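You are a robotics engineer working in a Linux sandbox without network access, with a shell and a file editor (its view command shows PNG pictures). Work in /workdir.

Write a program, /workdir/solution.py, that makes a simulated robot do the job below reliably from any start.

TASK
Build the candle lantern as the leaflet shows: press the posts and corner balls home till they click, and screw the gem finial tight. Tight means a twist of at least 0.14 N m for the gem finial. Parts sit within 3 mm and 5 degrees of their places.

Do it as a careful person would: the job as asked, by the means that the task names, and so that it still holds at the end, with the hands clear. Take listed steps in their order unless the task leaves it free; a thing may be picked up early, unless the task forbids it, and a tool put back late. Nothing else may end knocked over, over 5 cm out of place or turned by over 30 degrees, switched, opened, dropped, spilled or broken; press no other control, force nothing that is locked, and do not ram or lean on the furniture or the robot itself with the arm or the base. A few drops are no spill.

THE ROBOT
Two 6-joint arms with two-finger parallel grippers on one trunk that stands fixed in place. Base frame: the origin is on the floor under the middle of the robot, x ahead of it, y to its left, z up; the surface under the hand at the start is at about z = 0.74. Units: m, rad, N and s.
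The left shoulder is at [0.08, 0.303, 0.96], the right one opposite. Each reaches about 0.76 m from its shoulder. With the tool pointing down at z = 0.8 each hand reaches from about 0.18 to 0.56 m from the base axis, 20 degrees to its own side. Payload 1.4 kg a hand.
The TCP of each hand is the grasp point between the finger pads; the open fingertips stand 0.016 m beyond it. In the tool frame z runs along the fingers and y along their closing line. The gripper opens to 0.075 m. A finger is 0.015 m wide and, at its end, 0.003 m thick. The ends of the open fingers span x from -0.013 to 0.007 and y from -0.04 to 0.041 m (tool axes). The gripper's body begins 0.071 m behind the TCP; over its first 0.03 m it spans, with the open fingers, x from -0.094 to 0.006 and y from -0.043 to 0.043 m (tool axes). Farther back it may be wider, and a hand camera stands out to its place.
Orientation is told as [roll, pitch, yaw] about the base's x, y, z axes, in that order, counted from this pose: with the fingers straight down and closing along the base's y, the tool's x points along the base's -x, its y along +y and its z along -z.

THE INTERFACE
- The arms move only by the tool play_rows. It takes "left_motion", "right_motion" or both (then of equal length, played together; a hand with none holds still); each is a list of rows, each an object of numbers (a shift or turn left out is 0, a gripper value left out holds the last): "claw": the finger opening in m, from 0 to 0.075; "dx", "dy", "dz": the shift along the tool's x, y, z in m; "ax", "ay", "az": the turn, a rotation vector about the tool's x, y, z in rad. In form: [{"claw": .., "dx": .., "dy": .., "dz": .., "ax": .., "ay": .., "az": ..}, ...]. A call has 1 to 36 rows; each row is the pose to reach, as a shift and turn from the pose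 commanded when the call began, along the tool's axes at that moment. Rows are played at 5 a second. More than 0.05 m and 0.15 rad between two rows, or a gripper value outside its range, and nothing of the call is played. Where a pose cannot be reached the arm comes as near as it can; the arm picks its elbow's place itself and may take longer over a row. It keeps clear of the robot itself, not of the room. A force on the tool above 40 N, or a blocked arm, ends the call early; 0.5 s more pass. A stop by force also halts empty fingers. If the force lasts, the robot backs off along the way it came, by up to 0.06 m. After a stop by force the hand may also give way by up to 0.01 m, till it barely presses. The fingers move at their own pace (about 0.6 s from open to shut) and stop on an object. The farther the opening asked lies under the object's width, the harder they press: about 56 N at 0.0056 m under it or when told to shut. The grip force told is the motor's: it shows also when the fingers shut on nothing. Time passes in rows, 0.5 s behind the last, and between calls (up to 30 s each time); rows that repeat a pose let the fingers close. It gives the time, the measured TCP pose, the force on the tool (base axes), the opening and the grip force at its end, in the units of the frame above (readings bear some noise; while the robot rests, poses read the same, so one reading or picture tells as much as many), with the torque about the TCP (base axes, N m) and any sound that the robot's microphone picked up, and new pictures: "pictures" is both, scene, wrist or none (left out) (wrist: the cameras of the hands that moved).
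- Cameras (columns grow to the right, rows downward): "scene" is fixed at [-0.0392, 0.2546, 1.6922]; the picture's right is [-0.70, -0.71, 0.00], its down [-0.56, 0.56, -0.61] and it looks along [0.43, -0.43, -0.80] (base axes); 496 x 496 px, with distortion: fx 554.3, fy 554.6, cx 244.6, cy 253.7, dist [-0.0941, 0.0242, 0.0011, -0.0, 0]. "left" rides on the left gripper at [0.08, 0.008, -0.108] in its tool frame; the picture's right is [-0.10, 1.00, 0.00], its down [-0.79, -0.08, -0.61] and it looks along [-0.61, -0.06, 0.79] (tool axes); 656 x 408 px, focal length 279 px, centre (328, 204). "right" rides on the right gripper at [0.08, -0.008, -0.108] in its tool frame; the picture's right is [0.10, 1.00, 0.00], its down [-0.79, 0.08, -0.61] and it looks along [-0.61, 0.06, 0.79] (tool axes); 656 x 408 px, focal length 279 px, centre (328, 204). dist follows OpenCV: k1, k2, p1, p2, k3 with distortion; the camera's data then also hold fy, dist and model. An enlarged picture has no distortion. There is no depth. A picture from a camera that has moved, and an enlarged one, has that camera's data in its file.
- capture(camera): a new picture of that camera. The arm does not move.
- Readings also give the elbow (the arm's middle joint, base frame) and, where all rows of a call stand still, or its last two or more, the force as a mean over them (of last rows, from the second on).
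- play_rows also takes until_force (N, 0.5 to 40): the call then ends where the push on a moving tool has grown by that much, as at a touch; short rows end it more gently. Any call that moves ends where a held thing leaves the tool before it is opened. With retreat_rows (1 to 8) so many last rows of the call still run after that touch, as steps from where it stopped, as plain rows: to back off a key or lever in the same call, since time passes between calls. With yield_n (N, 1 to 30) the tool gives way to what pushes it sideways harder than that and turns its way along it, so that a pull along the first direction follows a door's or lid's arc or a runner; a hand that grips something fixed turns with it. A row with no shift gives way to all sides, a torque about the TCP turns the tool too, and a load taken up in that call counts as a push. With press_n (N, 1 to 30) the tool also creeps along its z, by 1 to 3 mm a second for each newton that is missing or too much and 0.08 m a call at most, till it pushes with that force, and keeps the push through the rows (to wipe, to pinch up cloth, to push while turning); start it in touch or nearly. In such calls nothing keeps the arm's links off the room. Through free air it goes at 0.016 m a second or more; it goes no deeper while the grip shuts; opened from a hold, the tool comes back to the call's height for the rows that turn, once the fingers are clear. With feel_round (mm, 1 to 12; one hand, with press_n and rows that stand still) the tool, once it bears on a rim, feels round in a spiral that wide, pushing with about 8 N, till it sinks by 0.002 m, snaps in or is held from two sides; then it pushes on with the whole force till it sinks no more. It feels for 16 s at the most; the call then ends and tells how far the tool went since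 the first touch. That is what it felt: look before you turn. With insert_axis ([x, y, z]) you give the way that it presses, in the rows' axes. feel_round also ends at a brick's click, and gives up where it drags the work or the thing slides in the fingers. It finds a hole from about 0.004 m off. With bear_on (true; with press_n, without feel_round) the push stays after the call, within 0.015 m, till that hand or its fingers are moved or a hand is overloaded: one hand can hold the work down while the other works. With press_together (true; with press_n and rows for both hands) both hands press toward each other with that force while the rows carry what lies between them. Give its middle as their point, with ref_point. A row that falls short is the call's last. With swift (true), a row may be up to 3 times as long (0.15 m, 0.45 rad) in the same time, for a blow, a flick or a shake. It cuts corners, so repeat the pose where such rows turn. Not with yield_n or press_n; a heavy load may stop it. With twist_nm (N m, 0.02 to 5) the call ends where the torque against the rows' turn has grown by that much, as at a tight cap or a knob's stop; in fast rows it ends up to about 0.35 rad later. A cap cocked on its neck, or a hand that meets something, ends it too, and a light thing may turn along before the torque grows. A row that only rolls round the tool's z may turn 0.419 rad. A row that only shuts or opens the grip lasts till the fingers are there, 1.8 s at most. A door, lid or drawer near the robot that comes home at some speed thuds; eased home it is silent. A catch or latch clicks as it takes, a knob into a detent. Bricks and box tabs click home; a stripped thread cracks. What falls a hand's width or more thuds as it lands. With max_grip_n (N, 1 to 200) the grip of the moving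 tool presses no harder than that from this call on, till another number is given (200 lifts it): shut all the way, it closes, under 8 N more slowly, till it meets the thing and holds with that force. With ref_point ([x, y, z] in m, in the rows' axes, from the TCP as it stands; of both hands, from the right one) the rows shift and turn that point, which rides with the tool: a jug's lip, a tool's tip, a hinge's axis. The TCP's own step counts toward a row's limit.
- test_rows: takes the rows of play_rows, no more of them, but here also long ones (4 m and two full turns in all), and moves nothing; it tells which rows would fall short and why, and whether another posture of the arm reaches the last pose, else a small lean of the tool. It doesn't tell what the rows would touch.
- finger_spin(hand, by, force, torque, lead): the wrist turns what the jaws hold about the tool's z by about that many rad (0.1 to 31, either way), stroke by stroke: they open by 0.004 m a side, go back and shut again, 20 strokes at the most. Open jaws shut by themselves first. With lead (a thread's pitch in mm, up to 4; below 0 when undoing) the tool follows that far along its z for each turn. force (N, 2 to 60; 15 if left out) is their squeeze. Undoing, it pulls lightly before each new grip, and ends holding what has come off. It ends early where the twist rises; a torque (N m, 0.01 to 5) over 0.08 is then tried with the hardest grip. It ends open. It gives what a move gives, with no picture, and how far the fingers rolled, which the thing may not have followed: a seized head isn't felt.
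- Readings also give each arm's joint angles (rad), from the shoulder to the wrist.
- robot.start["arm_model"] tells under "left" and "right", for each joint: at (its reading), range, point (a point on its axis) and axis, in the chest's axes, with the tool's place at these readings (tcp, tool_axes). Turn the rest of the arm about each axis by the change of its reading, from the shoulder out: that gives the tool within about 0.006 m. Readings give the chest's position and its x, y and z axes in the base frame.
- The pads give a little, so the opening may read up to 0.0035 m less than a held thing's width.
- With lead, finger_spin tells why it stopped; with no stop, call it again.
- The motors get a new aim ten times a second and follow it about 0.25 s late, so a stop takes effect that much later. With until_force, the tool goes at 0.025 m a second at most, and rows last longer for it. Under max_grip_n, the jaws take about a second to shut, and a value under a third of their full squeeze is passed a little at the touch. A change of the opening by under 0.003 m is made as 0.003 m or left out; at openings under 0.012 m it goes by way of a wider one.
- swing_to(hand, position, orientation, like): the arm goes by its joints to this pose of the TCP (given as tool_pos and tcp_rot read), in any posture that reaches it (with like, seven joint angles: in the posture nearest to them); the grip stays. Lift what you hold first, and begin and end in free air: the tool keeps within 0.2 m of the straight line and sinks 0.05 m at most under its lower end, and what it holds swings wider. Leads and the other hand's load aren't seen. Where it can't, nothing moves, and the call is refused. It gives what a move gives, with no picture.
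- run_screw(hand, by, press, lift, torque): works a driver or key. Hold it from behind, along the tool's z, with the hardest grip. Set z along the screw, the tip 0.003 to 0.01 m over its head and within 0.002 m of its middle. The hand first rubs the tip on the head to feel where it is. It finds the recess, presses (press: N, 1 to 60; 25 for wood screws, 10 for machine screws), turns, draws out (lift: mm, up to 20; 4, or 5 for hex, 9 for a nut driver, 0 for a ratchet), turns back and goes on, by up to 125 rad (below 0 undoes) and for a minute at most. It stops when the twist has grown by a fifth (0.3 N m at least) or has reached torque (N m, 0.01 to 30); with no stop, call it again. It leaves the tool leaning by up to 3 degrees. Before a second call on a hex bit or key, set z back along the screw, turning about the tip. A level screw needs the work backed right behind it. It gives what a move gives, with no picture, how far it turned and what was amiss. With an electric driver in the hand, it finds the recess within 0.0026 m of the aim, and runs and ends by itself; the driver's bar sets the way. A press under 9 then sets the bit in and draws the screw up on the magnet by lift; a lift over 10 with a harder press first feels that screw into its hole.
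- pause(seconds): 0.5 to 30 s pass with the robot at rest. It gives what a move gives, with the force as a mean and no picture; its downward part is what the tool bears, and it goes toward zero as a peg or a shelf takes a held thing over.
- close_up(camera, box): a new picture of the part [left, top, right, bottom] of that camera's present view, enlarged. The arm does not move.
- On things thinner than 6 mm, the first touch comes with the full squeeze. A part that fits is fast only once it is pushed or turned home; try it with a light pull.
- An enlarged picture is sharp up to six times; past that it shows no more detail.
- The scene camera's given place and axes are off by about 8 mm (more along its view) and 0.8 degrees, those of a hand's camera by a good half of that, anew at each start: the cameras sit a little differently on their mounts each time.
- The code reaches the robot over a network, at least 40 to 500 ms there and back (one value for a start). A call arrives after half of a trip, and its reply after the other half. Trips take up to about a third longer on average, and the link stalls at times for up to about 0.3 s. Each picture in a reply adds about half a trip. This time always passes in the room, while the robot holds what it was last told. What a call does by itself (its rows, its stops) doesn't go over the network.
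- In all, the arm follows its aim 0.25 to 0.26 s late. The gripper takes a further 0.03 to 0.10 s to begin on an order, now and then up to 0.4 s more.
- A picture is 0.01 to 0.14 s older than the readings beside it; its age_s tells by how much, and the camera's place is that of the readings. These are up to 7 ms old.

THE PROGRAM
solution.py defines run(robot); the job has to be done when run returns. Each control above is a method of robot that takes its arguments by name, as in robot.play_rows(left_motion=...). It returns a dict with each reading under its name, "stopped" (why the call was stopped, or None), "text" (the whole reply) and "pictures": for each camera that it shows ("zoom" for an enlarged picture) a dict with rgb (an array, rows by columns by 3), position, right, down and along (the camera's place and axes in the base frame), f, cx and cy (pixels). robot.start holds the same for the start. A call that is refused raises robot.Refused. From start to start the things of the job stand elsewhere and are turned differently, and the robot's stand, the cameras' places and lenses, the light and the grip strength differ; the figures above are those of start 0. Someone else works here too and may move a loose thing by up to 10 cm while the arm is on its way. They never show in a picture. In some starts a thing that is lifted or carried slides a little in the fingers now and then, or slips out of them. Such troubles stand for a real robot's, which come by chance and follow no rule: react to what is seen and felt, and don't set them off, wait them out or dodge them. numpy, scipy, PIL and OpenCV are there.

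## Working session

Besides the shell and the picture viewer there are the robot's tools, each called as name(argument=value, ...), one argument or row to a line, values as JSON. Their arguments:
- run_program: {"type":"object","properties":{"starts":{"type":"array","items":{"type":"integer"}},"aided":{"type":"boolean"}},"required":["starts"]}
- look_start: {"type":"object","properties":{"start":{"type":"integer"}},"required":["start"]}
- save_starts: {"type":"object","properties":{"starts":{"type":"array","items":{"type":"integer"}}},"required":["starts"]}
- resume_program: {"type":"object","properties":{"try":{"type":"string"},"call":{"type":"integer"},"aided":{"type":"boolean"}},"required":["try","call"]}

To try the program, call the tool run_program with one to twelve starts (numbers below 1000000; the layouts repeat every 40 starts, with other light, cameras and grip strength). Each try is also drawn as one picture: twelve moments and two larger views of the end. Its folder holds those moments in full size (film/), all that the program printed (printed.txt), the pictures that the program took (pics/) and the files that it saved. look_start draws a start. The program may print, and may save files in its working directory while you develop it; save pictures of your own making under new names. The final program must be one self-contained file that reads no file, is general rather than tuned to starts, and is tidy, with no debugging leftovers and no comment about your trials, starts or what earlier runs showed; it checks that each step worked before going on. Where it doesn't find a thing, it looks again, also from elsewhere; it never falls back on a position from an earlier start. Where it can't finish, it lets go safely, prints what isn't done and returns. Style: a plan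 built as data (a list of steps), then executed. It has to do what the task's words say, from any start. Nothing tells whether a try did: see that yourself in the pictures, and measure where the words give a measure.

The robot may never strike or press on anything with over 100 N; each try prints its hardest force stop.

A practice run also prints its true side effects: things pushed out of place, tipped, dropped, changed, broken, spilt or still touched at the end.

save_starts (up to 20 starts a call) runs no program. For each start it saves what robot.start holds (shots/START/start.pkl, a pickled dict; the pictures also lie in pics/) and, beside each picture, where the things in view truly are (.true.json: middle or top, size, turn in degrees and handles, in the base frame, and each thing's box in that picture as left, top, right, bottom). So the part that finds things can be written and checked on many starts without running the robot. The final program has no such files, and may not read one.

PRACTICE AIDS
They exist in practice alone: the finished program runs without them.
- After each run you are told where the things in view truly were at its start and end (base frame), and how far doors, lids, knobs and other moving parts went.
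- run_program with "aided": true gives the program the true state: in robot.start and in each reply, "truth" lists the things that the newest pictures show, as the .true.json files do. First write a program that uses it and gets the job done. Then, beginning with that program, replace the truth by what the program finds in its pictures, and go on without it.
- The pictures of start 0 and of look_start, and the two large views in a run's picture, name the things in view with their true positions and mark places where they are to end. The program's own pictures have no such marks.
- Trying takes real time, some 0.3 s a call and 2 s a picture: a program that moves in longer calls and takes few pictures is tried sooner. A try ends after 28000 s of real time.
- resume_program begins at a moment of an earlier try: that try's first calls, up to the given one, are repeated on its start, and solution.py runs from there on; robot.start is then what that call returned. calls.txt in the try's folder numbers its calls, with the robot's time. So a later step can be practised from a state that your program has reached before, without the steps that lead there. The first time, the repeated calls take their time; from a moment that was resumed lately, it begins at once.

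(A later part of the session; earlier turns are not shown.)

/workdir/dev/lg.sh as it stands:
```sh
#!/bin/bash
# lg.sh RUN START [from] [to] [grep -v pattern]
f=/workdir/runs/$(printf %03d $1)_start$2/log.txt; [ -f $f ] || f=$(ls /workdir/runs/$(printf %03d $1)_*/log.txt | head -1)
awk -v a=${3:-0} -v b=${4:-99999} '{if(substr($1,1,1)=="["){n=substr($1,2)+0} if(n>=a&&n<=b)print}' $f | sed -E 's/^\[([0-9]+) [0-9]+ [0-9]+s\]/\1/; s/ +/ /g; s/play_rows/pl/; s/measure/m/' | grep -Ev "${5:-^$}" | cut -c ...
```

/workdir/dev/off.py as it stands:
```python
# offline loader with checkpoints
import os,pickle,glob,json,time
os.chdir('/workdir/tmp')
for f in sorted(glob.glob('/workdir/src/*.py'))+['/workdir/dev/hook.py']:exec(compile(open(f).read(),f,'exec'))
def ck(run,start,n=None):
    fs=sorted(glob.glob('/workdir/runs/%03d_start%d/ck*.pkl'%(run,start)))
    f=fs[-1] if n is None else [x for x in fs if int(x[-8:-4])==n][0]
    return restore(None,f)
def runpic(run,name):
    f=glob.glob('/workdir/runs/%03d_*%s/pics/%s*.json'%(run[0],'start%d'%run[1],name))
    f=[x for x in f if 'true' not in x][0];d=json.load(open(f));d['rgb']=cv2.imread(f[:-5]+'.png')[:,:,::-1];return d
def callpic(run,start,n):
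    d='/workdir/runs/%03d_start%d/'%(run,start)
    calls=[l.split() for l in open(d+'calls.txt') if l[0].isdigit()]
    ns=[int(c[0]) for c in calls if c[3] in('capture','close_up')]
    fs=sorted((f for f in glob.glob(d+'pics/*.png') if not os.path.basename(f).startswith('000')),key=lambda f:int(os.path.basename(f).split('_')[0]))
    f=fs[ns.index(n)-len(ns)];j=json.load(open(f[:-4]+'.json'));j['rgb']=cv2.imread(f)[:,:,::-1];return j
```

```bash
cd /workdir; W=170 dev/lg.sh 34 49 975 1015 'pl [lr]' | cut -c1-260 | tail -50; grep -n "finial" runs/034_start49/log.txt | head; cat src/e_kin.py src/h_room.py
```

```text
990 ALIGN [-1.44 -0.38 6.56 -0.23 0.4 -0.08] doubt 0.34
994 m r roof True sup 0.81 seen 0.67 surp 0 moved [ 0. -0. 0. -0. -0. -0.] z2.5
995 m r frame True sup 0.87 seen 0.37 surp 0 moved [ 0.2 0.1 0.3 0. -0.1 -0. ] z1.7
995 ALIGN [-0.73 -0.6 4.98 -0.25 0.3 -0.02] doubt 0.33
996 DOWN [ 0.33 -0.15 -0.88 0.09 -0.02 -0.02]
997 m r roof True sup 0.88 seen 0.62 surp 0 moved [ 0.1 -0. 0. -0. -0.1 0. ] z2.5
998 m r frame True sup 0.90 seen 0.36 surp 0 moved [ 0.1 0.1 0. 0. -0. -0. ] z1.7
998 IN [ 0.23 -0.86 -0.65 -0.14 0.1 -0. ]
1001 m r frame True sup 0.87 seen 0.38 surp 0 moved [ 0.3 -0.2 -0. -0. -0. -0. ] z1.9
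1002 m r roof True sup 0.82 seen 0.83 surp 1 moved [ 0.3 -0.9 -0.5 -0. 0. -0. ] z2.9
1002 SEATED [True] [ 0.32 -0.89 -0.49 -0.02 0.01 -0.02]
1002 CHECKPOINT gem finial on its stud
1002 TROUBLE gem finial on its stud : the finial is where no hand can take it
1005 m r plinth None sup 0.61 seen 0.33 surp -1 moved [ 0. 0. -0. 0. -0. -0.] z1.0
1005 m r rack None sup 0.59 seen 0.15 surp -1 moved [ 0. 0. -0. 0. -0. -0.] z1.0
1005 m r tray True sup 0.90 seen 0.53 surp 12 moved [-2.3 -4.8 -0.7 -0.2 0.2 -0.4] z1.0
1006 m r finial True sup 0.74 seen 1.00 surp 7 moved [ 0.5 2. -0.6 0.1 -0.1 0.1] z4.5
1006 FRONT 142.08518954374549 186.19721899750292
1006 TROUBLE gem finial on its stud : the finial is where no hand can take it
1009 m r plinth None sup 0.00 seen 0.00 surp -1 moved [-0. 0. -0. 0. 0. -0.] z1.0
1009 m r rack None sup 0.00 seen 0.00 surp -1 moved [ 0. 0. -0. -0. 0. -0.] z1.0
1009 m r tray True sup 0.82 seen 0.75 surp 5 moved [-0.5 -0.4 0.7 0.2 -0.1 -0.3] z1.0
1010 m r finial True sup 0.63 seen 1.00 surp 3 moved [-0.1 -1. 0.8 -0. 0. 0.2] z4.5
1010 FRONT 142.08518954374549 186.19206030850327
1010 TROUBLE gem finial on its stud : the finial is where no hand can take it
1013 m r plinth None sup 0.69 seen 0.28 surp -1 moved [ 0. 0. -0. 0. 0. -0.] z1.0
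1013 m r rack None sup 0.00 seen 0.00 surp -1 moved [ 0. 0. 0. -0. -0. 0.] z1.0
1013 m r tray True sup 0.87 seen 0.78 surp 3 moved [-0.2 -2.3 0.1 -0.1 0. -0.3] z1.0
1014 m r finial True sup 0.75 seen 0.54 surp 1 moved [-0.1 0.2 -0.4 0.1 0. -0. ] z4.5
1014 FRONT 142.08518954374549 186.11930873853188
1014 TROUBLE gem finial on its stud : the finial is where no hand can take it
1014 plinth room [314.5 -84.2 752.5] yaw -37 tilt 0
1014 rack room [336.9 141.9 757.5] yaw -2 tilt 0
1014 frame plinth [314.4 -84.3 870.6] yaw 143 tilt 0
1014 roof frame [314.7 -85.1 894.2] yaw -127 tilt 0
1014 cup plinth [314.1 -84.6 771.6] yaw -67 tilt 0
1014 candle cup [313.6 -85.1 797. ] yaw 8 tilt 0
1014 ball 1 frame [240.3 -94.6 883.5] yaw 173 tilt 0
1014 ball 2 frame [ 324.9 -158.5 883.6] yaw -142 tilt 0
1014 ball 3 frame [388.6 -73.8 883.6] yaw -97 tilt 0
1014 ball 4 frame [303.7 -10. 883.6] yaw 158 tilt 0
1014 tray room [ 364.5 -368.6 756. ] yaw 1 tilt 0
1014 post 1 plinth [ 324.3 -154.2 808.4] yaw -37 tilt 0
1014 post 2 plinth [384.4 -74.2 808.5] yaw -37 tilt 0
1014 post 3 plinth [304.5 -14.3 808.4] yaw -37 tilt 0
1014 post 4 plinth [244.5 -94.1 808.4] yaw -37 tilt 0
1014 mirror plinth [ 354.4 -114.2 808.8] yaw 53 tilt 0
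1014 pane 1 plinth [344.5 -43.1 808.9] yaw 143 tilt 2
1014 pane 2 plinth [ 285.6 -124.9 808.6] yaw 143 tilt 0
1014 pane 3 plinth [274.6 -54.2 808.7] yaw 53 tilt 0
20:[20 14 22s]   examine finial sup 0.77 seen 1.00 col 0.53 [ 0.17 -0.44  0.75] tilt 180/180
21:[21 14 23s]   examine finial sup 0.76 seen 1.00 col 0.53 [ 0.17 -0.44  0.75] tilt 180/180
111:[82 271 63s]   examine finial sup 0.66 seen 0.80 col 0.97 [ 0.17 -0.44  0.75] tilt 180/180
1176:[1002 2406 261s] CHECKPOINT gem finial on its stud
1177:[1002 2406 263s] TROUBLE gem finial on its stud : the finial is where no hand can take it
1182:[1006 2423 264s]   measure r finial True sup 0.74 seen 1.00 surp 7 moved [ 0.5  2.  -0.6  0.1 -0.1  0.1] z4.5
1184:[1006 2423 265s] TROUBLE gem finial on its stud : the finial is where no hand can take it
1189:[1010 2434 266s]   measure r finial True sup 0.63 seen 1.00 surp 3 moved [-0.1 -1.   0.8 -0.   0.   0.2] z4.5
1191:[1010 2434 267s] TROUBLE gem finial on its stud : the finial is where no hand can take it
1196:[1014 2443 268s]   measure r finial True sup 0.75 seen 0.54 surp 1 moved [-0.1  0.2 -0.4  0.1  0.  -0. ] z4.5


# ---------------------------------------------------------------------------
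# Kinematics
# ---------------------------------------------------------------------------

class Chain:
    """One arm's geometry. Joints: swing, shoulder, elbow, wrist pitch, wrist side, roll."""

    def __init__(self, model, chest):
        used = [k for k, axis in enumerate(model["axis"]) if any(axis)]
        at, limits = np.array(model["at"])[used], np.array(model["range"])[used]
        base, shoulder, elbow, wrist, side, _ = np.array(model["point"])[used] + chest
        axes, reach = np.array(model["tool_axes"]), np.array(model["tcp"]) + chest - wrist
        pitch_axis, side_axis = np.array(model["axis"])[used][[3, 4]]
        link = unit(np.cross(pitch_axis, side_axis))
        link *= np.sign(link @ (side - wrist))
        self.base = np.r_[base[:2], shoulder[2]]
        self.offset = np.linalg.norm((shoulder - base)[:2])
        self.upper, self.fore = np.linalg.norm(elbow - shoulder), np.linalg.norm(wrist - elbow)
        self.link = link @ (side - wrist)
        self.hand = axes @ (reach - self.link * link) * [1, 0, 1]
        self.crook = at[2] - math.acos(unit(elbow - shoulder) @ unit(wrist - elbow))
        half = np.diff(limits, axis=1)[:, 0] / 2
        swings = np.sort(np.sign(self.base[1]) * np.array([-1.42, 2.5]))    # inwards, the trunk is in the way
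        self.low = np.r_[swings[0], limits[1, 0], self.crook, -half[3:]]
        self.high = np.r_[swings[1], limits[1:3, 1], half[3:]]

    def frames(self, q):
        """Joint points (..., 6, 3), joint axes (..., 6, 3) and the tool pose (..., 4, 4)."""
        q = np.asarray(q, float)[..., None]
        swing, shoulder, elbow, pitch, side, roll = np.moveaxis(q, -2, 0)
        out = np.concatenate([np.cos(swing), np.sin(swing), 0 * swing], -1)
        across = np.cross(UP, out)

        def way(angle):
            return np.sin(angle) * out + np.cos(angle) * UP

        total = shoulder + elbow + pitch
        points = [self.base + 0 * out, self.base + self.offset * out]
        for length, angle in ((self.upper, shoulder), (self.fore, shoulder + elbow - self.crook), (self.link, total)):
            points.append(points[-1] + length * way(angle))
        back = way(total + math.pi / 2)
        z = np.cos(side) * way(total) - np.sin(side) * across
        x = np.cos(roll) * back + np.sin(roll) * np.cross(z, back)
        T = np.zeros(q.shape[:-2] + (4, 4))
        T[..., :3, :] = np.stack([x, np.cross(z, x), z, points[-1] + self.hand[0] * x + self.hand[2] * z], -1)
        T[..., 3, 3] = 1
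        return np.stack(points + points[-1:], -2), np.stack([UP + 0 * out, across, across, across, back, z], -2), T

    def tool(self, q):
        return self.frames(q)[2]

    def jacobian(self, q):
        points, axes, T = self.frames(q)
        return np.vstack([np.cross(axes, T[:3, 3] - points).T, axes.T])

    def solve(self, T):
        """Joint angles for tool poses, and the room (rad) to the nearest limit; below 0 is out of reach."""
        x, z = T[..., :3, 0], T[..., :3, 2]
        hub = T[..., :3, 3] - self.hand[0] * x - self.hand[2] * z - self.base
        swing = np.arctan2(hub[..., 1], hub[..., 0])
        out = np.stack([np.cos(swing), np.sin(swing), 0 * swing], -1)
        side = -np.arcsin(np.clip((z * np.cross(UP, out)).sum(-1), -1, 1))
        total = np.arctan2((z * out).sum(-1), z[..., 2]) % (2 * math.pi)
        back = np.cos(total)[..., None] * out - np.sin(total)[..., None] * UP
        roll = np.arctan2((x * np.cross(z, back)).sum(-1), (x * back).sum(-1))
        far = np.hypot(hub[..., 0], hub[..., 1]) - self.offset - self.link * np.sin(total)
        high = hub[..., 2] - self.link * np.cos(total)
        cosine = (far ** 2 + high ** 2 - self.upper ** 2 - self.fore ** 2) / (2 * self.upper * self.fore)
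        bend = np.arccos(np.clip(cosine, -1, 1))
        shoulder = np.arctan2(far, high) - np.arctan2(self.fore * np.sin(bend), self.upper + self.fore * np.cos(bend))
        q = np.stack([swing, shoulder, bend + self.crook, total - shoulder - bend - self.crook, side, roll], -1)
        room = np.minimum(q - self.low, self.high - q)
        room[..., 2] = np.minimum(0.8 * (1 - cosine), self.high[2] - q[..., 2])
        return q, room.min(-1)


def read_pose(reply, hand):
    return pose(reply[hand + "_tool_pos"], Rotation.from_euler("xyz", reply[hand + "_tcp_rot"]).as_matrix() @ FINGERS_DOWN)


# ---------------------------------------------------------------------------
# Clearance and paths
# ---------------------------------------------------------------------------

CELL = 2.5 * MM
GRID_CORNER, GRID_SIZE = np.array([-0.15, -0.95]), np.array([420, 760])
MARGINS = np.array([0, 1, 2, 4, 6, 8, 12, 18, 24])
STAND = Shape().solid(box_corners((-80, 152), (-442, 442), (740, 862)))
STAND_AND_MARGIN = Shape().solid(box_corners((-90, 163), (-453, 453), (740, 875)))
NEVER = 1e6


@functools.lru_cache(maxsize=None)
def hand_spheres(opening):
    """Spheres (x, y, z, radius) in the tool frame that cover the hand at an opening in whole mm."""
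    spheres = []
    for z in (16, 13, 10, 7, 3, -3, -11, -20, -28, -35, -48):
        back, inner, outer = (np.interp(-z, -FINGER[:, 0], FINGER[:, k]) for k in (1, 2, 3))
        for x in np.linspace(back, 7, min(7, 2 + int((7 - back) / 12))):
            faces = (inner, outer) if x in (back, 7) else (outer,)
            spheres += [(x, side * (opening / 2 + y), z, 0) for side in (1, -1) for y in faces]
    half = max(46, opening / 2 + 24) - 14
    spheres += [(x, y, -68, 18) for x in np.linspace(-82, -8, 4) for y in np.linspace(-half, half, 4)]
    spheres += [(-52, 0, -100, 40), (-44, 0, -135, 34), (-44, 0, -170, 36), (-44, 0, -200, 36)]
    spheres += [(0, 0, -130, 10), (25, 0, -125, 10), (50, 0, -120, 10), (84, 0, -112, 24)]
    return np.array(spheres) * MM


@functools.lru_cache(maxsize=None)
def skin(kind):
    """Points on a part's outside."""
    corners = kind.corners[ConvexHull(kind.corners).vertices]
    points = np.array([a + (b - a) * k / 6 for a, b in itertools.combinations(corners, 2) for k in range(1, 6)])
    points = points[np.abs(kind.shape.distance(points)) < MM]
    return np.vstack([corners, points[np.unique(np.round(points / (16 * MM)), axis=0, return_index=True)[1]]])


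class Room:
    """Height maps of the given (shape, pose) pairs on the table, widened by each of the margins. other is the
    second arm, whose limbs count as nearer by the factor wariness; shunned are (chain, tool pose) pairs that have not
    worked; leeway is added to every clearance."""

    def __init__(self, things, other=None, shunned=()):
        self.other, self.shunned, self.leeway, self.wariness = other, shunned, 0, 2.4
        heights = np.full(GRID_SIZE, TABLE, np.float32)
        for shape, T in things + [(STAND_AND_MARGIN, np.eye(4))]:
            for planes, corners in zip(shape.solids, shape.corners):
                self.paint(heights, planes @ inv(T), moved(T, corners))
        maps = [heights]
        for grow in np.diff(MARGINS):
            maps.append(cv2.dilate(maps[-1], cv2.getStructuringElement(cv2.MORPH_ELLIPSE, (2 * grow + 1,) * 2)))
        self.maps = np.stack(maps, -1).reshape(-1, len(maps))

    @staticmethod
    def paint(heights, planes, corners):
        low, high = (np.clip((bound[:2] - GRID_CORNER) / CELL + pad, 0, GRID_SIZE).astype(int)
                     for bound, pad in ((corners.min(0), -1), (corners.max(0), 3)))
        cells = np.stack(np.mgrid[low[0]:high[0], low[1]:high[1]], -1) * CELL + GRID_CORNER
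        rise = np.where(np.abs(planes[:, 2]) < 1e-4, 1e-4, planes[:, 2])
        bounds = -(cells @ planes[:, :2].T + planes[:, 3] - 0.4 * CELL * np.linalg.norm(planes[:, :2], axis=1)) / rise
        top = np.where(rise > 0, bounds, corners[:, 2].max()).min(-1)
        bottom = np.where(rise < 0, bounds, corners[:, 2].min()).max(-1)
        patch = heights[low[0]:high[0], low[1]:high[1]]
        patch[:] = np.maximum(patch, np.where(top >= bottom, top, 0))

    def heights(self, points):
        cells = np.clip(np.rint((points[..., :2] - GRID_CORNER) / CELL), 0, GRID_SIZE - 1).astype(np.int32)
        return self.maps[cells[..., 0] * GRID_SIZE[1] + cells[..., 1]]

    def clearance(self, chain, q, spheres):
        """The least distance of the arm, with these spheres in its tool frame, to anything, at each posture."""
        joints, _, T = chain.frames(q)
        limbs = joints[:, 3:4] + (joints[:, 2:3] - joints[:, 3:4]) * np.array([0, 0.2, 0.4, 0.6])[:, None]
        points = np.concatenate([spheres[:, :3] @ T[:, :3, :3].transpose(0, 2, 1) + T[:, None, :3, 3], limbs], 1)
        radii = np.r_[spheres[:, 3], [38 * MM] * 4]
        free = np.minimum(points[..., 2:].astype(np.float32) - self.heights(points), (MARGINS + 0.4) * CELL).max(-1)
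        bulky, upper = np.flatnonzero(spheres[:, 3]), unit(joints[:, 2:3] - joints[:, 1:2])
        out = points[:, bulky] - joints[:, 1:2]
        aside = out - upper * np.clip((out * upper).sum(-1, keepdims=True), 0, chain.upper)
        own = np.minimum(np.linalg.norm(aside, axis=-1) - 42 * MM, np.linalg.norm(points[:, bulky] - chain.base, axis=-1) - 60 * MM)
        free[:, bulky] = np.minimum(free[:, bulky], own)
        free -= radii
        if self.other:
            shape, place, limbs = self.other
            near = np.linalg.norm(T[:, :3, 3] - place[:3, 3], axis=1) < 0.55
            there = points[near].reshape(-1, 3)
            to_hand, to_limbs = (apart.reshape(-1, len(radii)) - radii for apart in (
                shape.distance(moved(inv(place), there)), np.linalg.norm(there[:, None] - limbs, axis=-1).min(1) - 42 * MM))
            free[near] = np.min([free[near], to_hand, to_limbs / self.wariness], axis=0)
        return free.min(1) + self.leeway

    def costs(self, chain, tools, spheres, lifts=(), least=0.3 * MM):
        """How awkward each tool pose is, if it must also be reached when shifted by each of the lifts."""
        shape, tools = tools.shape[:-2], tools.reshape(-1, 4, 4)
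        q, room = chain.solve(tools)
        for lift in lifts:
            room = np.minimum(room, chain.solve(lift(tools))[1] + 0.035)
        costs = np.full(len(tools), NEVER)
        reached = np.flatnonzero((room > 0.07) & (tools[:, 2, 3] - 0.12 * tools[:, 2, 2] > TABLE + 0.05))
        for batch in np.array_split(reached, 1 + len(reached) // 500):
            if len(batch):
                free = self.clearance(chain, q[batch], spheres)
                costs[batch] = np.where(free > least, 4 * MM / (np.abs(free) + MM) + 0.02 / room[batch] ** 2
                                        + 0.1 * q[batch, 4] ** 2, NEVER)
        return (costs + sum(3 * likeness(tools, T) for owner, T in self.shunned if owner is chain)).reshape(shape)

    def blind(self, eyes, targets):
        """Whether something stands in the view from each eye to its target."""
        points = eyes[..., None, :] + (targets - eyes)[..., None, :] * np.linspace(0.1, 0.7, 10)[:, None]
        return (self.heights(points)[..., 1] > points[..., 2]).any(-1)

    def risk(self, chain, a, b, spheres, ends):
        """What it costs that the joint motion from a to b comes near things. The ends of the whole way are given as
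        (tool position, clearance): close to them, less is asked."""
        q = np.linspace(a, b, 3 + int(np.abs(b - a).max() / 0.025))
        at, free = chain.tool(q)[:, :3, 3], self.clearance(chain, q, spheres)
        wanted, needed = (np.minimum(most, np.min([there + slope * np.linalg.norm(at - end, axis=1) for end, there in ends],
                                                  axis=0) - 1.5 * MM) for slope, most in ((0.2, 19 * MM), (0.01, 6 * MM)))
        return NEVER if (free < needed).any() else 200 * max(0, (wanted - free).max())

    def path(self, chain, start, goal, spheres, rng):
        """Postures that lead from start to goal, found on a small road map whose edges are checked on demand."""
        nodes = np.array([start, goal])
        tools = chain.tool(nodes)
        ends = list(zip(tools[:, :3, 3], self.clearance(chain, nodes, spheres)))
        if not self.risk(chain, start, goal, spheres, ends):
            return [goal]
        for T, q in zip(tools, nodes):
            inward = unit((chain.base - T[:3, 3]) * [1, 1, 0])
            above = [raised(T, h) for h in (0.02, 0.04, 0.07, 0.1, 0.14, 0.18, 0.23)] + [backed(d)(T) for d in (0.015, 0.04, 0.08)]
            above += [nudged(T, np.r_[UP * rng.uniform(0.02, 0.3) + inward * rng.uniform(-0.07, 0.15) + rng.normal(0, 0.025, 3),
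                                      np.cross(UP, inward) * rng.uniform(0, 0.5)]) for _ in range(24)]
            above += [nudged(backed(0.03)(T), rng.normal(0, [0.035] * 3 + [0.1] * 3)) for _ in range(8)]
            postures, room = chain.solve(np.array(above))
            nodes = np.vstack([nodes, postures[room > 0.03], [[q[0], 0.1, 1.3, 1.1, 0, 0], [q[0], 0.1, 1.4, 1.3, 0, q[5]]]])
        nodes = np.vstack([nodes[:2], nodes[2:][self.clearance(chain, nodes[2:], spheres) > 0]])
        at = chain.tool(nodes)[:, :3, 3]
        lengths = np.linalg.norm(at[:, None] - at, axis=-1) + 0.15 * np.linalg.norm(nodes[:, None] - nodes, axis=-1) + 0.04
        checked = np.eye(len(nodes), dtype=bool)
        while True:
            usable = lengths if checked.sum() < len(nodes) + 400 else np.where(checked, lengths, NEVER)
            distance, before = dijkstra(usable, indices=0, return_predecessors=True)
            if distance[1] > NEVER / 2:
                return None
            route = [1]
            while route[0]:
                route.insert(0, before[route[0]])
            edge = next((edge for edge in zip(route, route[1:]) if not checked[edge]), None)
            if edge is None:
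                return list(nodes[route[1:]])
            lengths[edge] += self.risk(chain, *nodes[list(edge)], spheres, ends)
            checked[edge] = True
```

```bash
cd /workdir; W=130 dev/lg.sh 34 50 0 100 'pl [lr]|m [lr] (plinth|tray)' | head -120
```

```text
2 m r right True sup 0.82 seen 1.00 surp 3 moved [-5. -3.2 3. -0.3 0.1 0.3] z2.6
4 m l left True sup 0.80 seen 1.00 surp 4 moved [ 0.9 6. -5.4 -0. -0.1 0.1] z2.6
4 CHECKPOINT arms calibrated
9 examine plinth sup 0.20 seen 0.98 col 0.83 [ 0.53 -0.34 0.76] tilt 2/0
10 examine plinth sup 0.71 seen 0.64 col 0.96 [ 0.29 -0.13 0.74] tilt 5/0
10 examine rack sup 0.56 seen 0.63 col 0.79 [0.37 0.13 0.81] tilt 0/0
16 examine rack sup 0.55 seen 0.68 col 0.68 [0.37 0.13 0.81] tilt 1/0
17 examine frame sup 0.94 seen 0.54 col 0.50 [ 0.41 -0.34 0.76] tilt 0/0
18 examine roof sup 0.83 seen 0.88 col 1.00 [ 0.44 -0.51 0.78] tilt 0/0
19 examine cup sup 0.95 seen 0.89 col 1.00 [ 0.24 -0.3 0.76] tilt 0/0
20 examine candle sup 0.81 seen 0.99 col 0.87 [ 0.23 -0.39 0.78] tilt 1/0
21 examine ball 1 sup 0.92 seen 0.94 col 1.00 [ 0.3 -0.38 0.76] tilt 0/0
22 examine ball 2 sup 0.84 seen 0.93 col 1.00 [ 0.24 -0.45 0.76] tilt 0/0
23 examine ball 3 sup 0.86 seen 0.93 col 1.00 [ 0.34 -0.48 0.76] tilt 9/0
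24 examine ball 4 sup 0.84 seen 0.94 col 1.00 [ 0.31 -0.44 0.76] tilt 11/0
24 examine tray sup 0.74 seen 0.59 col 0.73 [ 0.36 -0.39 0.76] tilt 0/0
24 FRONT 173.46737183262184 184.00000000000006
28 m l rack False sup 0.41 seen 0.87 surp -1 moved [-0. 0. -0. 0. 0. 0.] z1.0
29 examine frame sup 0.12 seen 0.88 col 0.93 [ 0.56 -0.19 0.74] tilt 14/0
30 examine frame sup 0.25 seen 0.58 col 0.88 [ 0.55 -0.32 0.74] tilt 9/0
30 FRONT 173.46737183262184 184.00000000000006
34 m r rack True sup 0.70 seen 0.64 surp 3 moved [ 0.2 0.5 3.2 0.6 -0. -0.1] z1.0
34 FRONT 166.63695423914214 192.00000000000006
38 m l rack True sup 0.57 seen 0.72 surp 6 moved [-38.6 5.7 -0.2 -1. 3.6 -0.9] z1.0
38 FRONT 165.91288669694086 188.00000000000006
41 m l rack True sup 0.55 seen 0.78 surp 3 moved [-0.2 -0.6 -0.8 -0.2 0.3 -0.2] z1.0
42 examine frame sup 0.89 seen 0.85 col 0.97 [ 0.41 -0.33 0.76] tilt 0/0
42 FRONT 165.91288669694086 183.95999427998726
45 m l rack True sup 0.47 seen 0.75 surp 1 moved [ 0.2 -0.3 -0. 0.1 -0. 0. ] z1.0
45 FRONT 165.91288669694086 185.0135803283095
48 m l rack True sup 0.59 seen 0.64 surp 1 moved [-0.3 0.6 0.6 -0. 0.1 0. ] z1.0
48 FRONT 165.91288669694086 184.78548383404052
51 m l rack True sup 0.63 seen 0.74 surp 2 moved [-0.3 -0.4 0. 0. -0.1 -0. ] z1.0
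51 FRONT 158.09063069967445 192.00000000000006
54 m l rack True sup 0.53 seen 0.62 surp 1 moved [ 0.1 0. 0.4 0.1 0.1 -0. ] z1.0
54 FRONT 158.09063069967445 191.93016739191836
57 m l rack True sup 0.73 seen 0.69 surp 1 moved [-0.1 0.2 0.3 0. 0.1 0. ] z1.0
57 FRONT 158.09063069967445 192.23715742983887
61 m r rack True sup 0.53 seen 0.78 surp 1 moved [-0.1 0.1 0.2 -0. 0.1 0. ] z1.0
61 FRONT 158.09063069967445 192.30223226952998
65 m l rack True sup 0.64 seen 0.76 surp 0 moved [-0.1 0.2 0.3 -0. 0. 0. ] z1.0
65 FRONT 158.09063069967445 192.36149928696128
69 m r rack True sup 0.69 seen 0.81 surp 1 moved [ 0.3 0. 0.3 -0.1 -0.1 -0.1] z1.0
69 FRONT 158.09063069967445 192.43869917615424
73 m l rack True sup 0.52 seen 0.82 surp 1 moved [-0. 0.2 0.2 -0. 0.1 -0.1] z1.0
73 FRONT 158.09063069967445 192.30967283976852
73 TROUBLE arms calibrated : cannot find the finial, mirror, pane 1, pane 2, pane 3
76 m l rack True sup 0.64 seen 0.73 surp 0 moved [-0.2 -0. 0.1 0. 0.1 0.1] z1.0
76 FRONT 158.09063069967445 192.22861187540352
80 m r rack True sup 0.58 seen 0.80 surp 1 moved [-0.2 -0.1 -0.5 -0.1 0.1 0. ] z1.0
80 FRONT 158.09063069967445 192.07192006108997
84 m l rack True sup 0.52 seen 0.72 surp 0 moved [ 0.1 0.2 0.5 0. -0. 0.1] z1.0
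84 FRONT 158.09063069967445 192.00839995543765
88 m r rack True sup 0.54 seen 0.75 surp 0 moved [-0.1 0.1 0.3 0. 0. 0. ] z1.0
88 FRONT 158.09063069967445 191.97045435382918
92 m l rack True sup 0.57 seen 0.75 surp 1 moved [-0.6 -0.8 0.7 -0.1 0. -0.1] z1.0
92 FRONT 158.09063069967445 191.9507297347992
95 m l rack True sup 0.52 seen 0.86 surp 0 moved [-0.2 -0.6 0.5 -0.1 -0.1 -0.1] z1.0
95 FRONT 157.94957415519556 192.00000000000006
99 m r rack None sup 0.58 seen 0.35 surp -1 moved [ 0. 0. 0. -0. 0. 0.] z1.0
99 FRONT 157.94957415519556 191.85000959079917
```

```bash
cd /workdir; W=130 dev/lg.sh 34 50 100 150 'pl [lr]|m [lr] (plinth|tray)|FRONT' | head -30; ls runs/034_start50/pics/*.png | grep -v zoom | head -40 | xargs -n1 basename | tr '\n' ' '; cat mont.py
```

```text
102 m r rack True sup 0.69 seen 0.41 surp 1 moved [ 0.3 0.1 0.2 -0. 0. -0.1] z1.0
105 m r rack True sup 0.66 seen 0.55 surp 0 moved [-0.1 -0. 0.3 0. -0. 0. ] z1.0
108 m r rack None sup 0.00 seen 0.00 surp -1 moved [-0. 0. 0. 0. 0. 0.] z1.0
112 m l rack True sup 0.60 seen 0.60 surp 0 moved [-0.2 0.1 0.1 -0. 0.1 0.1] z1.0
116 m r rack None sup 0.00 seen 0.00 surp -1 moved [ 0. 0. 0. -0. -0. -0.] z1.0
117 examine finial sup 0.73 seen 1.00 col 0.67 [ 0.17 -0.49 0.75] tilt 180/180
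120 m r rack True sup 0.75 seen 0.38 surp 0 moved [-0.1 -0.1 -0. -0. -0. 0. ] z1.0
124 m r rack None sup 0.68 seen 0.13 surp -1 moved [-0. -0. 0. -0. -0. 0.] z1.0
128 m r rack True sup 0.59 seen 0.44 surp 0 moved [-0.2 -0. 0. -0. 0. 0. ] z1.0
133 m l rack None sup 0.66 seen 0.25 surp -1 moved [ 0. 0. -0. 0. -0. 0.] z1.0
137 m l rack True sup 0.78 seen 0.33 surp 2 moved [-0.2 -0.3 -0.7 -0. 0.1 0.1] z1.0
141 m l rack None sup 0.91 seen 0.06 surp -1 moved [-0. -0. -0. -0. 0. 0.] z1.0
142 CHECKPOINT plinth within reach
142 WORK PLACE [0. 0. 0.] cost 13.4, staying 13.4
142 CHECKPOINT cup in the ring
144 FETCH cup right cost 1.5 tilt 0 [-0.52 -1.93 25. ] slant 0
146 m r cup True sup 0.93 seen 0.89 surp 2 moved [ 2.4 1.8 0.5 0.1 -0.3 -1.1] z3.6
147 m r right True sup 0.79 seen 0.92 surp 0 moved [-0. -0.1 0.1 0. 0. 0.1] z2.4
149 m r cup True sup 0.93 seen 0.89 surp 1 moved [ 0.1 0.6 0.1 0. -0. 0.9] z3.4
150 m r right True sup 0.81 seen 0.92 surp 0 moved [-0. -0. 0. 0. 0. 0.] z2.4
000_left.png 000_right.png 000_scene.png 009_right.png 015_right.png 018_right.png 033_left.png 043_right.png 048_left.png 052_left.png 058_left.png 062_left.png 066_left.png 070_left.png 074_left.png 079_right.png 084_left.png 089_right.png 094_left.png 098_left.png 103_right.png 108_left.png 112_right.png 117_left.png 120_left.png 125_right.png 128_right.png 132_right.png 135_right.png 140_left.png 144_right.png 149_right.png 153_right.png 158_right.png 163_left.png 168_left.png 172_left.png import sys
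from PIL import Image, ImageDraw
def mont(files,out,cols,scale=1.0,label=True):
    ims=[Image.open(f).convert('RGB') for f in files]
    ims=[i.resize((int(i.width*scale),int(i.height*scale)),Image.LANCZOS) for i in ims]
    w=max(i.width for i in ims);h=max(i.height for i in ims)
    rows=(len(ims)+cols-1)//cols
    M=Image.new('RGB',(w*cols,h*rows))
    d=ImageDraw.Draw(M)
    for k,i in enumerate(ims):
        M.paste(i,((k%cols)*w,(k//cols)*h))
        if label: d.text(((k%cols)*w+3,(k//cols)*h+3),'/'.join(files[k].split('/')[-3::2]),fill=(255,0,0))
    M.save(out)
if __name__=='__main__':
    mont(sys.argv[4:],sys.argv[1],int(sys.argv[2]),float(sys.argv[3]))
```

```bash
cd /workdir; P=runs/034_start50/pics; python mont.py tmp/a.png 3 0.7 $P/018_right.png $P/033_left.png $P/043_right.png $P/048_left.png $P/052_left.png $P/058_left.png $P/062_left.png $P/079_right.png $P/089_right.png
```

```text
(no output)
```

View /workdir/tmp/a.png

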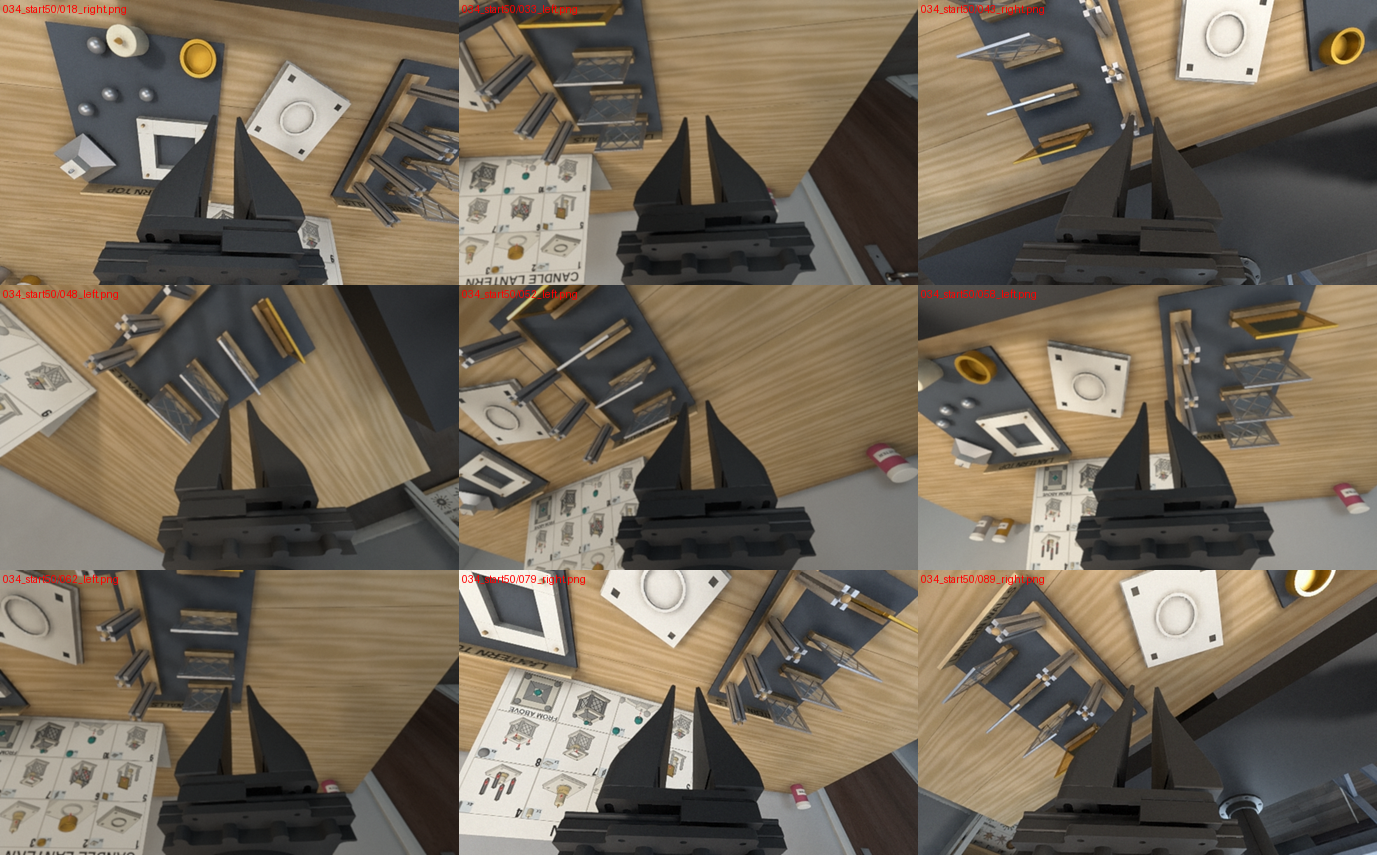

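```bash
cd /workdir; cat src/f_belief.py src/g_arm.py
```

```text
# ---------------------------------------------------------------------------
# What is known: one Gaussian over the arms' errors and the poses of all bodies
# ---------------------------------------------------------------------------

def carry(A, B):
    """Maps a step of pose A to the step of a pose B that is fixed to it."""
    M = np.eye(6)
    M[:3, 3:] = -cross_matrix(B[:3, 3] - A[:3, 3])
    return M


def both(T):
    """Turns a step from the axes of T into the outer axes."""
    return np.kron(np.eye(2), T[:3, :3])


class Belief:
    """Also serves as the room's frame, the parent of all that stands by itself."""

    def __init__(self):
        self.cov, self.owners = np.zeros((0, 0)), []

    def pose(self):
        return np.eye(4)

    def jacobian(self):
        return np.zeros((6, len(self.cov)))

    def add(self, owner, cov):
        self.owners.append(owner)
        self.cov = block_diag(self.cov, cov)
        return slice(len(self.cov) - len(cov), len(self.cov))

    def restate(self, slot, rows, noise):
        """Makes a slot's errors a linear function of the present ones, plus noise."""
        mixed = rows @ self.cov
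        self.cov[slot], self.cov[:, slot] = mixed, mixed.T
        self.cov[slot, slot] = mixed @ rows.T + noise

    def update(self, H, info, pull):
        shared = self.cov @ H.T
        gain = shared @ np.linalg.inv(np.eye(len(H)) + info @ H @ shared)
        self.cov = self.cov - gain @ info @ shared.T
        self.cov = (self.cov + self.cov.T) / 2
        step = gain @ pull
        for owner in self.owners:
            owner.absorb(step[owner.slot])

    def relation(self, body, frame):
        """The Jacobian and covariance of a body's pose as seen from another frame (room axes)."""
        H = body.jacobian() - carry(frame.pose(), body.pose()) @ frame.jacobian()
        return H, H @ self.cov @ H.T


class Body:
    """A rigid thing at pose T in its parent: the room, a hand or another body."""

    def __init__(self, belief, kind=None, name=""):
        self.belief, self.kind, self.name = belief, kind, name
        self.parent, self.T, self.play = None, np.eye(4), None
        self.slot = belief.add(self, np.zeros((6, 6)))

    @property
    def shape(self):
        return self.kind.shape

    def pose(self):
        return self.parent.pose() @ self.T

    def line(self):
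        """The body and all those that it rests in."""
        return [self] + (self.parent.line() if isinstance(self.parent, Body) else [])

    def root(self):
        return self.line()[-1]

    def jacobian(self):
        outer = self.parent.pose()
        J = carry(outer, outer @ self.T) @ self.parent.jacobian()
        J[:, self.slot] += both(outer)
        return J

    def absorb(self, step):
        self.T = nudged(self.T, step)

    def put(self, parent, T, cov, play=None):
        """Starts afresh at T in the parent; play is how far it may shift there unnoticed."""
        self.parent, self.T, self.play = parent, T, cov if play is None else play
        self.belief.restate(self.slot, self.belief.jacobian(), cov)

    def attach(self, parent):
        """Changes the parent and keeps all that is known."""
        rows = both(parent.pose()).T @ self.belief.relation(self, parent)[0]
        self.parent, self.T = parent, inv(parent.pose()) @ self.pose()
        self.belief.restate(self.slot, rows, 0)

    def loosen(self, cov):
        self.belief.cov[self.slot, self.slot] += cov

    def expect(self, frame, T, deviations):
        """Takes it as measured that the body is at T in a frame, within deviations along T's own axes."""
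        there = frame.pose() @ T
        info = both(there) @ np.diag(np.asarray(deviations, float) ** -2) @ both(there).T
        self.belief.update(self.belief.relation(self, frame)[0], info, info @ gap(there, self.pose()))


# ---------------------------------------------------------------------------
# An arm: its readings, its true pose as far as it is known, and its motions
# ---------------------------------------------------------------------------

ROW_KEYS = ("dx", "dy", "dz", "ax", "ay", "az")
WIDEST = 75 * MM
LIGHT_GRIP, FULL_GRIP = 10, 200
LINK_MASSES = (1.2, 0.8, 0.45, 0.4, 0.4)
STIFFNESS = np.array([80, 80, 80, 10, 10, 10])   # of the joints, N m per rad
WOBBLE = 0.0025
# Mean and deviation of the errors between readings and truth.
JOINT_ERRORS = np.vstack([
    [(0, WOBBLE)] * 6,                                                # what the terms below leave over
    [(0, 0.03)] * 6,                                                  # zero offsets
    [(0, 0), (0.004, 0.002), (0.004, 0.002), (0.014, 0.006), (0.014, 0.006), (0, 0)],  # give under weight
    [(0, 0), (0.002, 0.003), (0.002, 0.003), (0.002, 0.003), (0.002, 0.003), (0, 0)],  # play
    [(0, 0.005)] * 12])                                               # eccentricity
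FRAME_ERRORS = np.vstack([
    [(0, 0.003)] * 3, [(0, 0.008), (-0.014, 0.008), (0, 0.008)],      # the arm's foot
    [(0, 0.002)] * 3, [(0, 0.001)] * 3])                              # link lengths, hand


class Trouble(Exception):
    """A step did not go as planned."""


def last_short_row(reply):
    """The number of the last row that the arm fell short of, or would; 0 if there is none."""
    rows = re.search(r"(?:fall short|the arm can): rows? ([\d, ]+)", reply["text"])
    return max(map(int, re.findall(r"\d+", rows[1]))) if rows else 0


class Camera(Body):
    def __init__(self, arm):
        super().__init__(arm.belief, name=arm.name)
        first = arm.robot.start["pictures"][arm.name]
        self.lens, self.level = Lens(first), np.percentile(np.mean(first["rgb"], 2), 75)
        self.mount = inv(arm.read) @ self.lens.read_pose
        self.put(arm, self.mount, spread(4 * MM, 0.45 * DEG))

    def covers(self, tools, points, border=30):
        """Whether each point shows beside the fingers, for each tool pose."""
        views = np.linalg.inv(tools @ self.T)
        spots = points @ views[:, :3, :3].transpose(0, 2, 1) + views[:, None, :3, 3]
        across, down, ahead = np.moveaxis(spots, -1, 0)
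        return self.lens.shows(spots, border) & (down < np.maximum(-0.16 * ahead, 1.1 * np.abs(across) - 0.3 * ahead))

    def shoot(self, points=None, most=6.0):
        """A picture, enlarged around points of the room if any are given."""
        zoom, robot = 1, self.parent.robot
        if points is not None:
            pixels = self.lens.project(moved(inv(self.pose()), points))
            size = np.array([self.lens.width, self.lens.height])
            low, high = np.clip(pixels.min(0), 0, size), np.clip(pixels.max(0), 0, size)
            zoom = min(most, (size / (high - low + 16)).min())
        if zoom > 1.1:
            corner = np.clip((low + high - size / zoom) / 2, 0, size - size / zoom)
            data = robot.close_up(camera=self.name, box=np.r_[corner, corner + size / zoom].tolist())["pictures"]["zoom"]
        else:
            data = robot.capture(camera=self.name)["pictures"][self.name]
        picture = Picture(data, self.level)
        self.parent.sense(picture.read_pose @ inv(self.mount))
        return picture


class Arm:
    kind = None

    def __init__(self, robot, belief, name):
        self.robot, self.belief, self.name = robot, belief, name
        self.chain = Chain(robot.start["arm_model"][name], np.array(robot.start["chest position"]))
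        errors = np.vstack([JOINT_ERRORS, FRAME_ERRORS])
        self.errors, self.slot = errors[:, 0], belief.add(self, np.diag(errors[:, 1] ** 2))
        self.read = self.rest = read_pose(robot.start, name)
        self.q, self.known = self.chain.solve(self.read)[0], None
        self.camera = Camera(self)
        self.held, self.clicked = None, False
        self.hear(robot.start)

    @property
    def shape(self):
        return hand_shape(max(0, round(self.opening / MM * 10)))

    def truly(self, q):
        """The true tool pose at joint readings q, and its Jacobian by the errors."""
        points, axes, T = self.chain.frames(q)
        centres = np.vstack([(points[1:4] + points[2:5]) / 2, points[4] + np.outer([0.03, 0.09], T[:3, 2])])
        moments = np.cross(centres[None] - points[:, None], -9.81 * UP) * np.array(LINK_MASSES)[:, None]
        load = (np.triu(np.einsum("jki,ji->jk", moments, axes), -1)).sum(1)
        terms = np.hstack([np.diag(t) for t in (np.ones(6), np.ones(6), load, np.tanh(load / 0.1), np.sin(q), np.cos(q))])
        points, axes, T = self.chain.frames(q + terms @ self.errors[:len(JOINT_ERRORS)])
        shifts = np.hstack([unit(points[2:5] - points[1:4]).T, T[:3, :3]])
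        frame = np.hstack([carry(pose(self.chain.base), T), np.vstack([shifts, 0 * shifts])])
        joints = np.vstack([np.cross(axes, T[:3, 3] - points).T, axes.T])
        return nudged(T, frame @ self.errors[len(JOINT_ERRORS):]), np.hstack([joints @ terms, frame])

    def pose(self):
        self.known = self.known or self.truly(self.q)
        return self.known[0]

    def jacobian(self):
        self.pose()
        J = self.belief.jacobian()
        J[:, self.slot] = self.known[1]
        return J

    def absorb(self, step):
        self.errors, self.known = self.errors + step, None

    def joints_for(self, T):
        """The joint readings at which the tool truly is at T, and their room to the limits."""
        read = T
        for _ in range(3):
            q = self.chain.solve(read)[0]
            read = nudged(self.chain.tool(q), gap(T, self.truly(q)[0]))
        return self.chain.solve(read)

    def posture(self):
        """The joint angles that a flawless arm would have with its tool where this one's truly is."""
        return self.chain.solve(self.pose())[0]

    def spheres(self, claw=None):
        """Spheres in the tool frame that cover the hand and its load."""
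        spheres = hand_spheres(round((self.opening if claw is None else claw) / MM))
        load = moved(self.held.T, skin(self.held.kind)) if self.held else np.zeros((0, 3))
        return np.vstack([spheres, np.c_[load, np.zeros(len(load))]])

    def obstacle(self, T):
        """For the tool at T: the hand's shape with its load, its pose, and spheres along the arm."""
        joints = self.chain.frames(self.chain.solve(T)[0])[0]
        limbs = np.vstack([np.linspace(a, b, 7) for a, b in zip(joints[1:4], joints[2:5])])
        hull = Shape().add(hand_hull(round(self.opening / MM)), np.eye(4))
        return hull.add(self.held.shape, self.held.T) if self.held else hull, T, limbs

    def sense(self, read):
        q = self.chain.solve(read)[0]
        way = np.linalg.norm(q - self.q)
        keep = math.exp(-way / 0.35 - 0.08 * min(1, way / 0.01))
        wobble = slice(self.slot.start, self.slot.start + 6)
        self.belief.restate(wobble, keep * np.eye(len(self.belief.cov))[wobble], np.eye(6) * (1 - keep ** 2) * WOBBLE ** 2)
        self.errors[:6] *= keep
        self.read, self.q, self.known = read, q, None

    def hear(self, reply):
        self.sense(read_pose(reply, self.name))
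        self.opening, self.reply = reply[self.name + "_opening"], reply
        self.force = np.array(reply[self.name + "_force"])
        self.clicked |= bool(re.search("snap|click", str(reply.get("heard"))))
        return reply

    def rows(self, reads, claw=None):
        rows, vector = [], np.zeros(3)
        for read in reads:
            step = inv(self.rest) @ read
            short = turn_of(step[:3, :3])
            vector = min(short, short - 2 * math.pi * unit(short), key=lambda way: np.linalg.norm(way - vector))
            rows.append(dict(zip(ROW_KEYS, np.r_[step[:3, 3], vector].tolist())))
            if claw is not None:
                rows[-1]["claw"] = float(np.clip(claw, 0, WIDEST))
        return rows

    def play(self, reads, claw=None, touching=False, **options):
        """Plays poses, given as they would be read, until a call is stopped. Rows count from rest, the pose that the
        arm takes when nothing holds it back; so in free air each call makes up for the error of the one before."""
        reads = [T for start, end in itertools.pairwise([self.rest, *reads]) for T in between(start, end, 0.045, 0.14)]
        for first in range(0, len(reads), 36):
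            batch = reads[first:first + 36]
            reply = self.hear(self.robot.play_rows(**{self.name + "_motion": self.rows(batch, claw)}, **options))
            self.rest = batch[-1] if touching and not reply["stopped"] and last_short_row(reply) < len(batch) else self.read
            if reply["stopped"]:
                return reply["stopped"]

    def reaches(self, poses):
        """Whether the robot agrees to take the tool to these poses, as far as its own body goes."""
        joints = [self.joints_for(T)[0] for T in poses]
        way = np.linspace(self.q, joints[0], 3 + int(np.abs(joints[0] - self.q).max() / 0.35))[1:-1]
        rows = self.rows(self.chain.tool(np.vstack([way, joints])))
        return last_short_row(self.robot.test_rows(**{self.name + "_motion": rows})) <= len(way)

    def swing(self, corners, claw=None, pace=1.0):
        """Goes through joint postures, easing in and out."""
        corners = np.vstack([self.q, corners])
        fine = np.vstack([np.linspace(a, b, 40) for a, b in zip(corners, corners[1:])])
        reads = self.chain.tool(fine)
        shifts = np.linalg.norm(np.diff(reads[:, :3, 3], axis=0), axis=1) / 0.036
        turns = Rotation.from_matrix(reads[1:, :3, :3] @ reads[:-1, :3, :3].transpose(0, 2, 1)).magnitude() / 0.125
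        way = np.r_[0, np.cumsum(np.maximum(shifts, turns) / pace)]
        speeds = np.r_[0.5, np.ones(max(0, math.ceil(way[-1] - 1.25))), 0.5, 0.25]
        marks = np.cumsum(speeds) / speeds.sum() * way[-1]
        return self.play(self.chain.tool(np.array([np.interp(marks, way, joint) for joint in fine.T]).T), claw)

    def glide(self, T, stride=12 * MM, via=(), touching=False):
        """Takes the tool in straight lines to where it truly is at T."""
        way = [on for start, end in itertools.pairwise([self.pose(), *via, T]) for on in between(start, end, stride, 0.1)]
        return self.play(self.chain.tool(np.array([self.joints_for(on)[0] for on in way])), touching=touching)

    def grip(self, claw, force=FULL_GRIP):
        return self.play([self.rest] * 2, claw, touching=True, max_grip_n=force)

    def bearing(self, q, force, point):
        """The pose to command so that the tool, kept at posture q, pushes straight down at one of its own points."""
        tool = self.chain.tool(q)
        lever = carry(tool, tool @ pose(point))[:3] @ self.chain.jacobian(q)
        return self.chain.tool(q - force * lever[2] / STIFFNESS)

    def give(self, point):
        """How far one of the tool's own points yields upwards, in m per N."""
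        return moved(self.read, point)[2] - moved(self.bearing(self.q, 1.0, point), point)[2]

    def press(self, force, point):
        """Pushes straight down and eases off again."""
        shares = np.r_[np.linspace(0.15, 1, 7), 1, 1, 0.7, 0.4, 0.15, 0.05]
        return self.play([self.bearing(self.q, force * share, point) for share in shares], touching=True)

    def swivel(self, angle, stride, force, point, twist):
        """Turns about the vertical through one of the tool's own points while pushing down on it. Tells whether the
        twist was reached, and how far the tool turned."""
        start, count = self.pose(), math.ceil(abs(angle) / stride)
        tools = [swivelled(angle * (k + 1) / count, moved(start, point)) @ start for k in range(count)]
        stopped = self.play([self.bearing(self.joints_for(T)[0], force, point) for T in tools], touching=True, twist_nm=twist)
        turned = angle / 2 + yaw_of(yawed(-angle / 2) @ self.pose() @ inv(start))
        if not stopped:
            self.play([self.read])
        return "torque" in (stopped or ""), turned
```

```bash
cd /workdir; cat > tmp/g1.py <<'EOF'
exec(open('/workdir/dev/off.py').read())
for run,start in [(34,50),(34,25),(34,28),(34,5),(34,55),(34,41),(34,42),(34,44),(34,46),(34,49),(34,54)]:
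    S=ck(run,start)
    print(start,S.gold,[ (a.name,round(a.camera.level)) for a in S.arms] if hasattr(S.arms[0].camera,'level') else '')
EOF
python tmp/g1.py
```

```text
50 [1.31 0.   0.   0.  ] [('right', 161), ('left', 124)]
25 [0.62 0.   0.   0.  ] [('right', 159), ('left', 208)]
28 [1. 0. 0. 0.] [('right', 177), ('left', 169)]
5 [1.31 0.   0.   0.  ] [('right', 163), ('left', 138)]
55 [0.69 0.   0.   0.  ] [('right', 157), ('left', 187)]
41 [0.69 0.   0.   0.  ] [('right', 166), ('left', 180)]
42 [0.77 0.   0.   0.  ] [('right', 157), ('left', 160)]
44 [0.62 0.   0.   0.  ] [('right', 163), ('left', 159)]
46 [0.62 0.   0.   0.  ] [('right', 162), ('left', 169)]
49 [0.46 0.   0.   0.  ] [('right', 146), ('left', 161)]
54 [1.08 0.   0.   0.  ] [('right', 159), ('left', 155)]
```

```bash
cd /workdir; python - <<'EOF'
import json,glob
for s in (9,10):
    for f in glob.glob(f'shots/{s}/pics/*true.json')[:3]:
        d=json.load(open(f))
        L=d if isinstance(d,list) else d.get('things',d)
        for t in L:
            if any(k in t.get('name','') for k in('finial','plinth')):print(s,f[-20:],t['name'],t.get('middle'))
EOF
ls runs/034_start49/film; ls runs/034_start49/pics | grep -v zoom | tail -8
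```

```text
9 /000_scene.true.json lantern plinth None
9 /000_scene.true.json gem finial None
9 /000_right.true.json lantern plinth None
9 /000_right.true.json gem finial None
9 s/000_left.true.json lantern plinth None
9 s/000_left.true.json gem finial None
10 /000_scene.true.json lantern plinth None
10 /000_scene.true.json gem finial None
10 /000_right.true.json lantern plinth None
10 /000_right.true.json gem finial None
10 s/000_left.true.json lantern plinth None
10 s/000_left.true.json gem finial None
00_0s.png
01_62s.png
02_140s.png
03_247s.png
04_395s.png
05_606s.png
06_835s.png
07_1086s.png
08_1337s.png
09_1642s.png
10_2032s.png
11_2449s.png
121_right.json
121_right.png
127_left.json
127_left.png
131_left.json
131_left.png
136_left.json
136_left.png
```

```bash
cd /workdir; python - <<'EOF'
import json,glob
for s in (9,10):
    d=json.load(open(f'shots/{s}/pics/000_scene.true.json'))
    L=d if isinstance(d,list) else d.get('things',d)
    for t in L:
        if any(k in t.get('name','') for k in('finial','plinth')):print(s,t)
EOF
ls runs/034_start49/pics/*.png | grep -v zoom | xargs -n1 basename | sort -n | tail -4
P=runs/034_start49; python mont.py tmp/a.png 3 0.8 $P/film/11_2449s.png $(ls $P/pics/*.png | grep -v zoom | sort -t/ -k4 -n | tail -3) $P/pics/000_scene.png
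```

```text
9 {'name': 'lantern plinth', 'centre': [0.423, -0.104, 0.753], 'size': [0.14, 0.14, 0.026], 'yaw': -26.0, 'tilt': 0, 'foot_top_z': [0.74, 0.766], 'box': [204, 234, 267, 279]}
9 {'name': 'gem finial', 'centre': [0.159, -0.444, 0.752], 'size': [0.028, 0.028, 0.024], 'yaw': -164.0, 'tilt': 180, 'foot_top_z': [0.74, 0.764], 'box': [152, 407, 168, 423]}
10 {'name': 'lantern plinth', 'centre': [0.312, -0.111, 0.753], 'size': [0.14, 0.14, 0.026], 'yaw': 157.0, 'tilt': 0, 'foot_top_z': [0.74, 0.766], 'box': [173, 230, 243, 278]}
10 {'name': 'gem finial', 'centre': [0.16, -0.493, 0.752], 'size': [0.028, 0.028, 0.024], 'yaw': 122.0, 'tilt': 180, 'foot_top_z': [0.74, 0.764], 'box': [243, 391, 259, 409]}
136_left.png
1071_right.png
1075_right.png
1079_right.png
```

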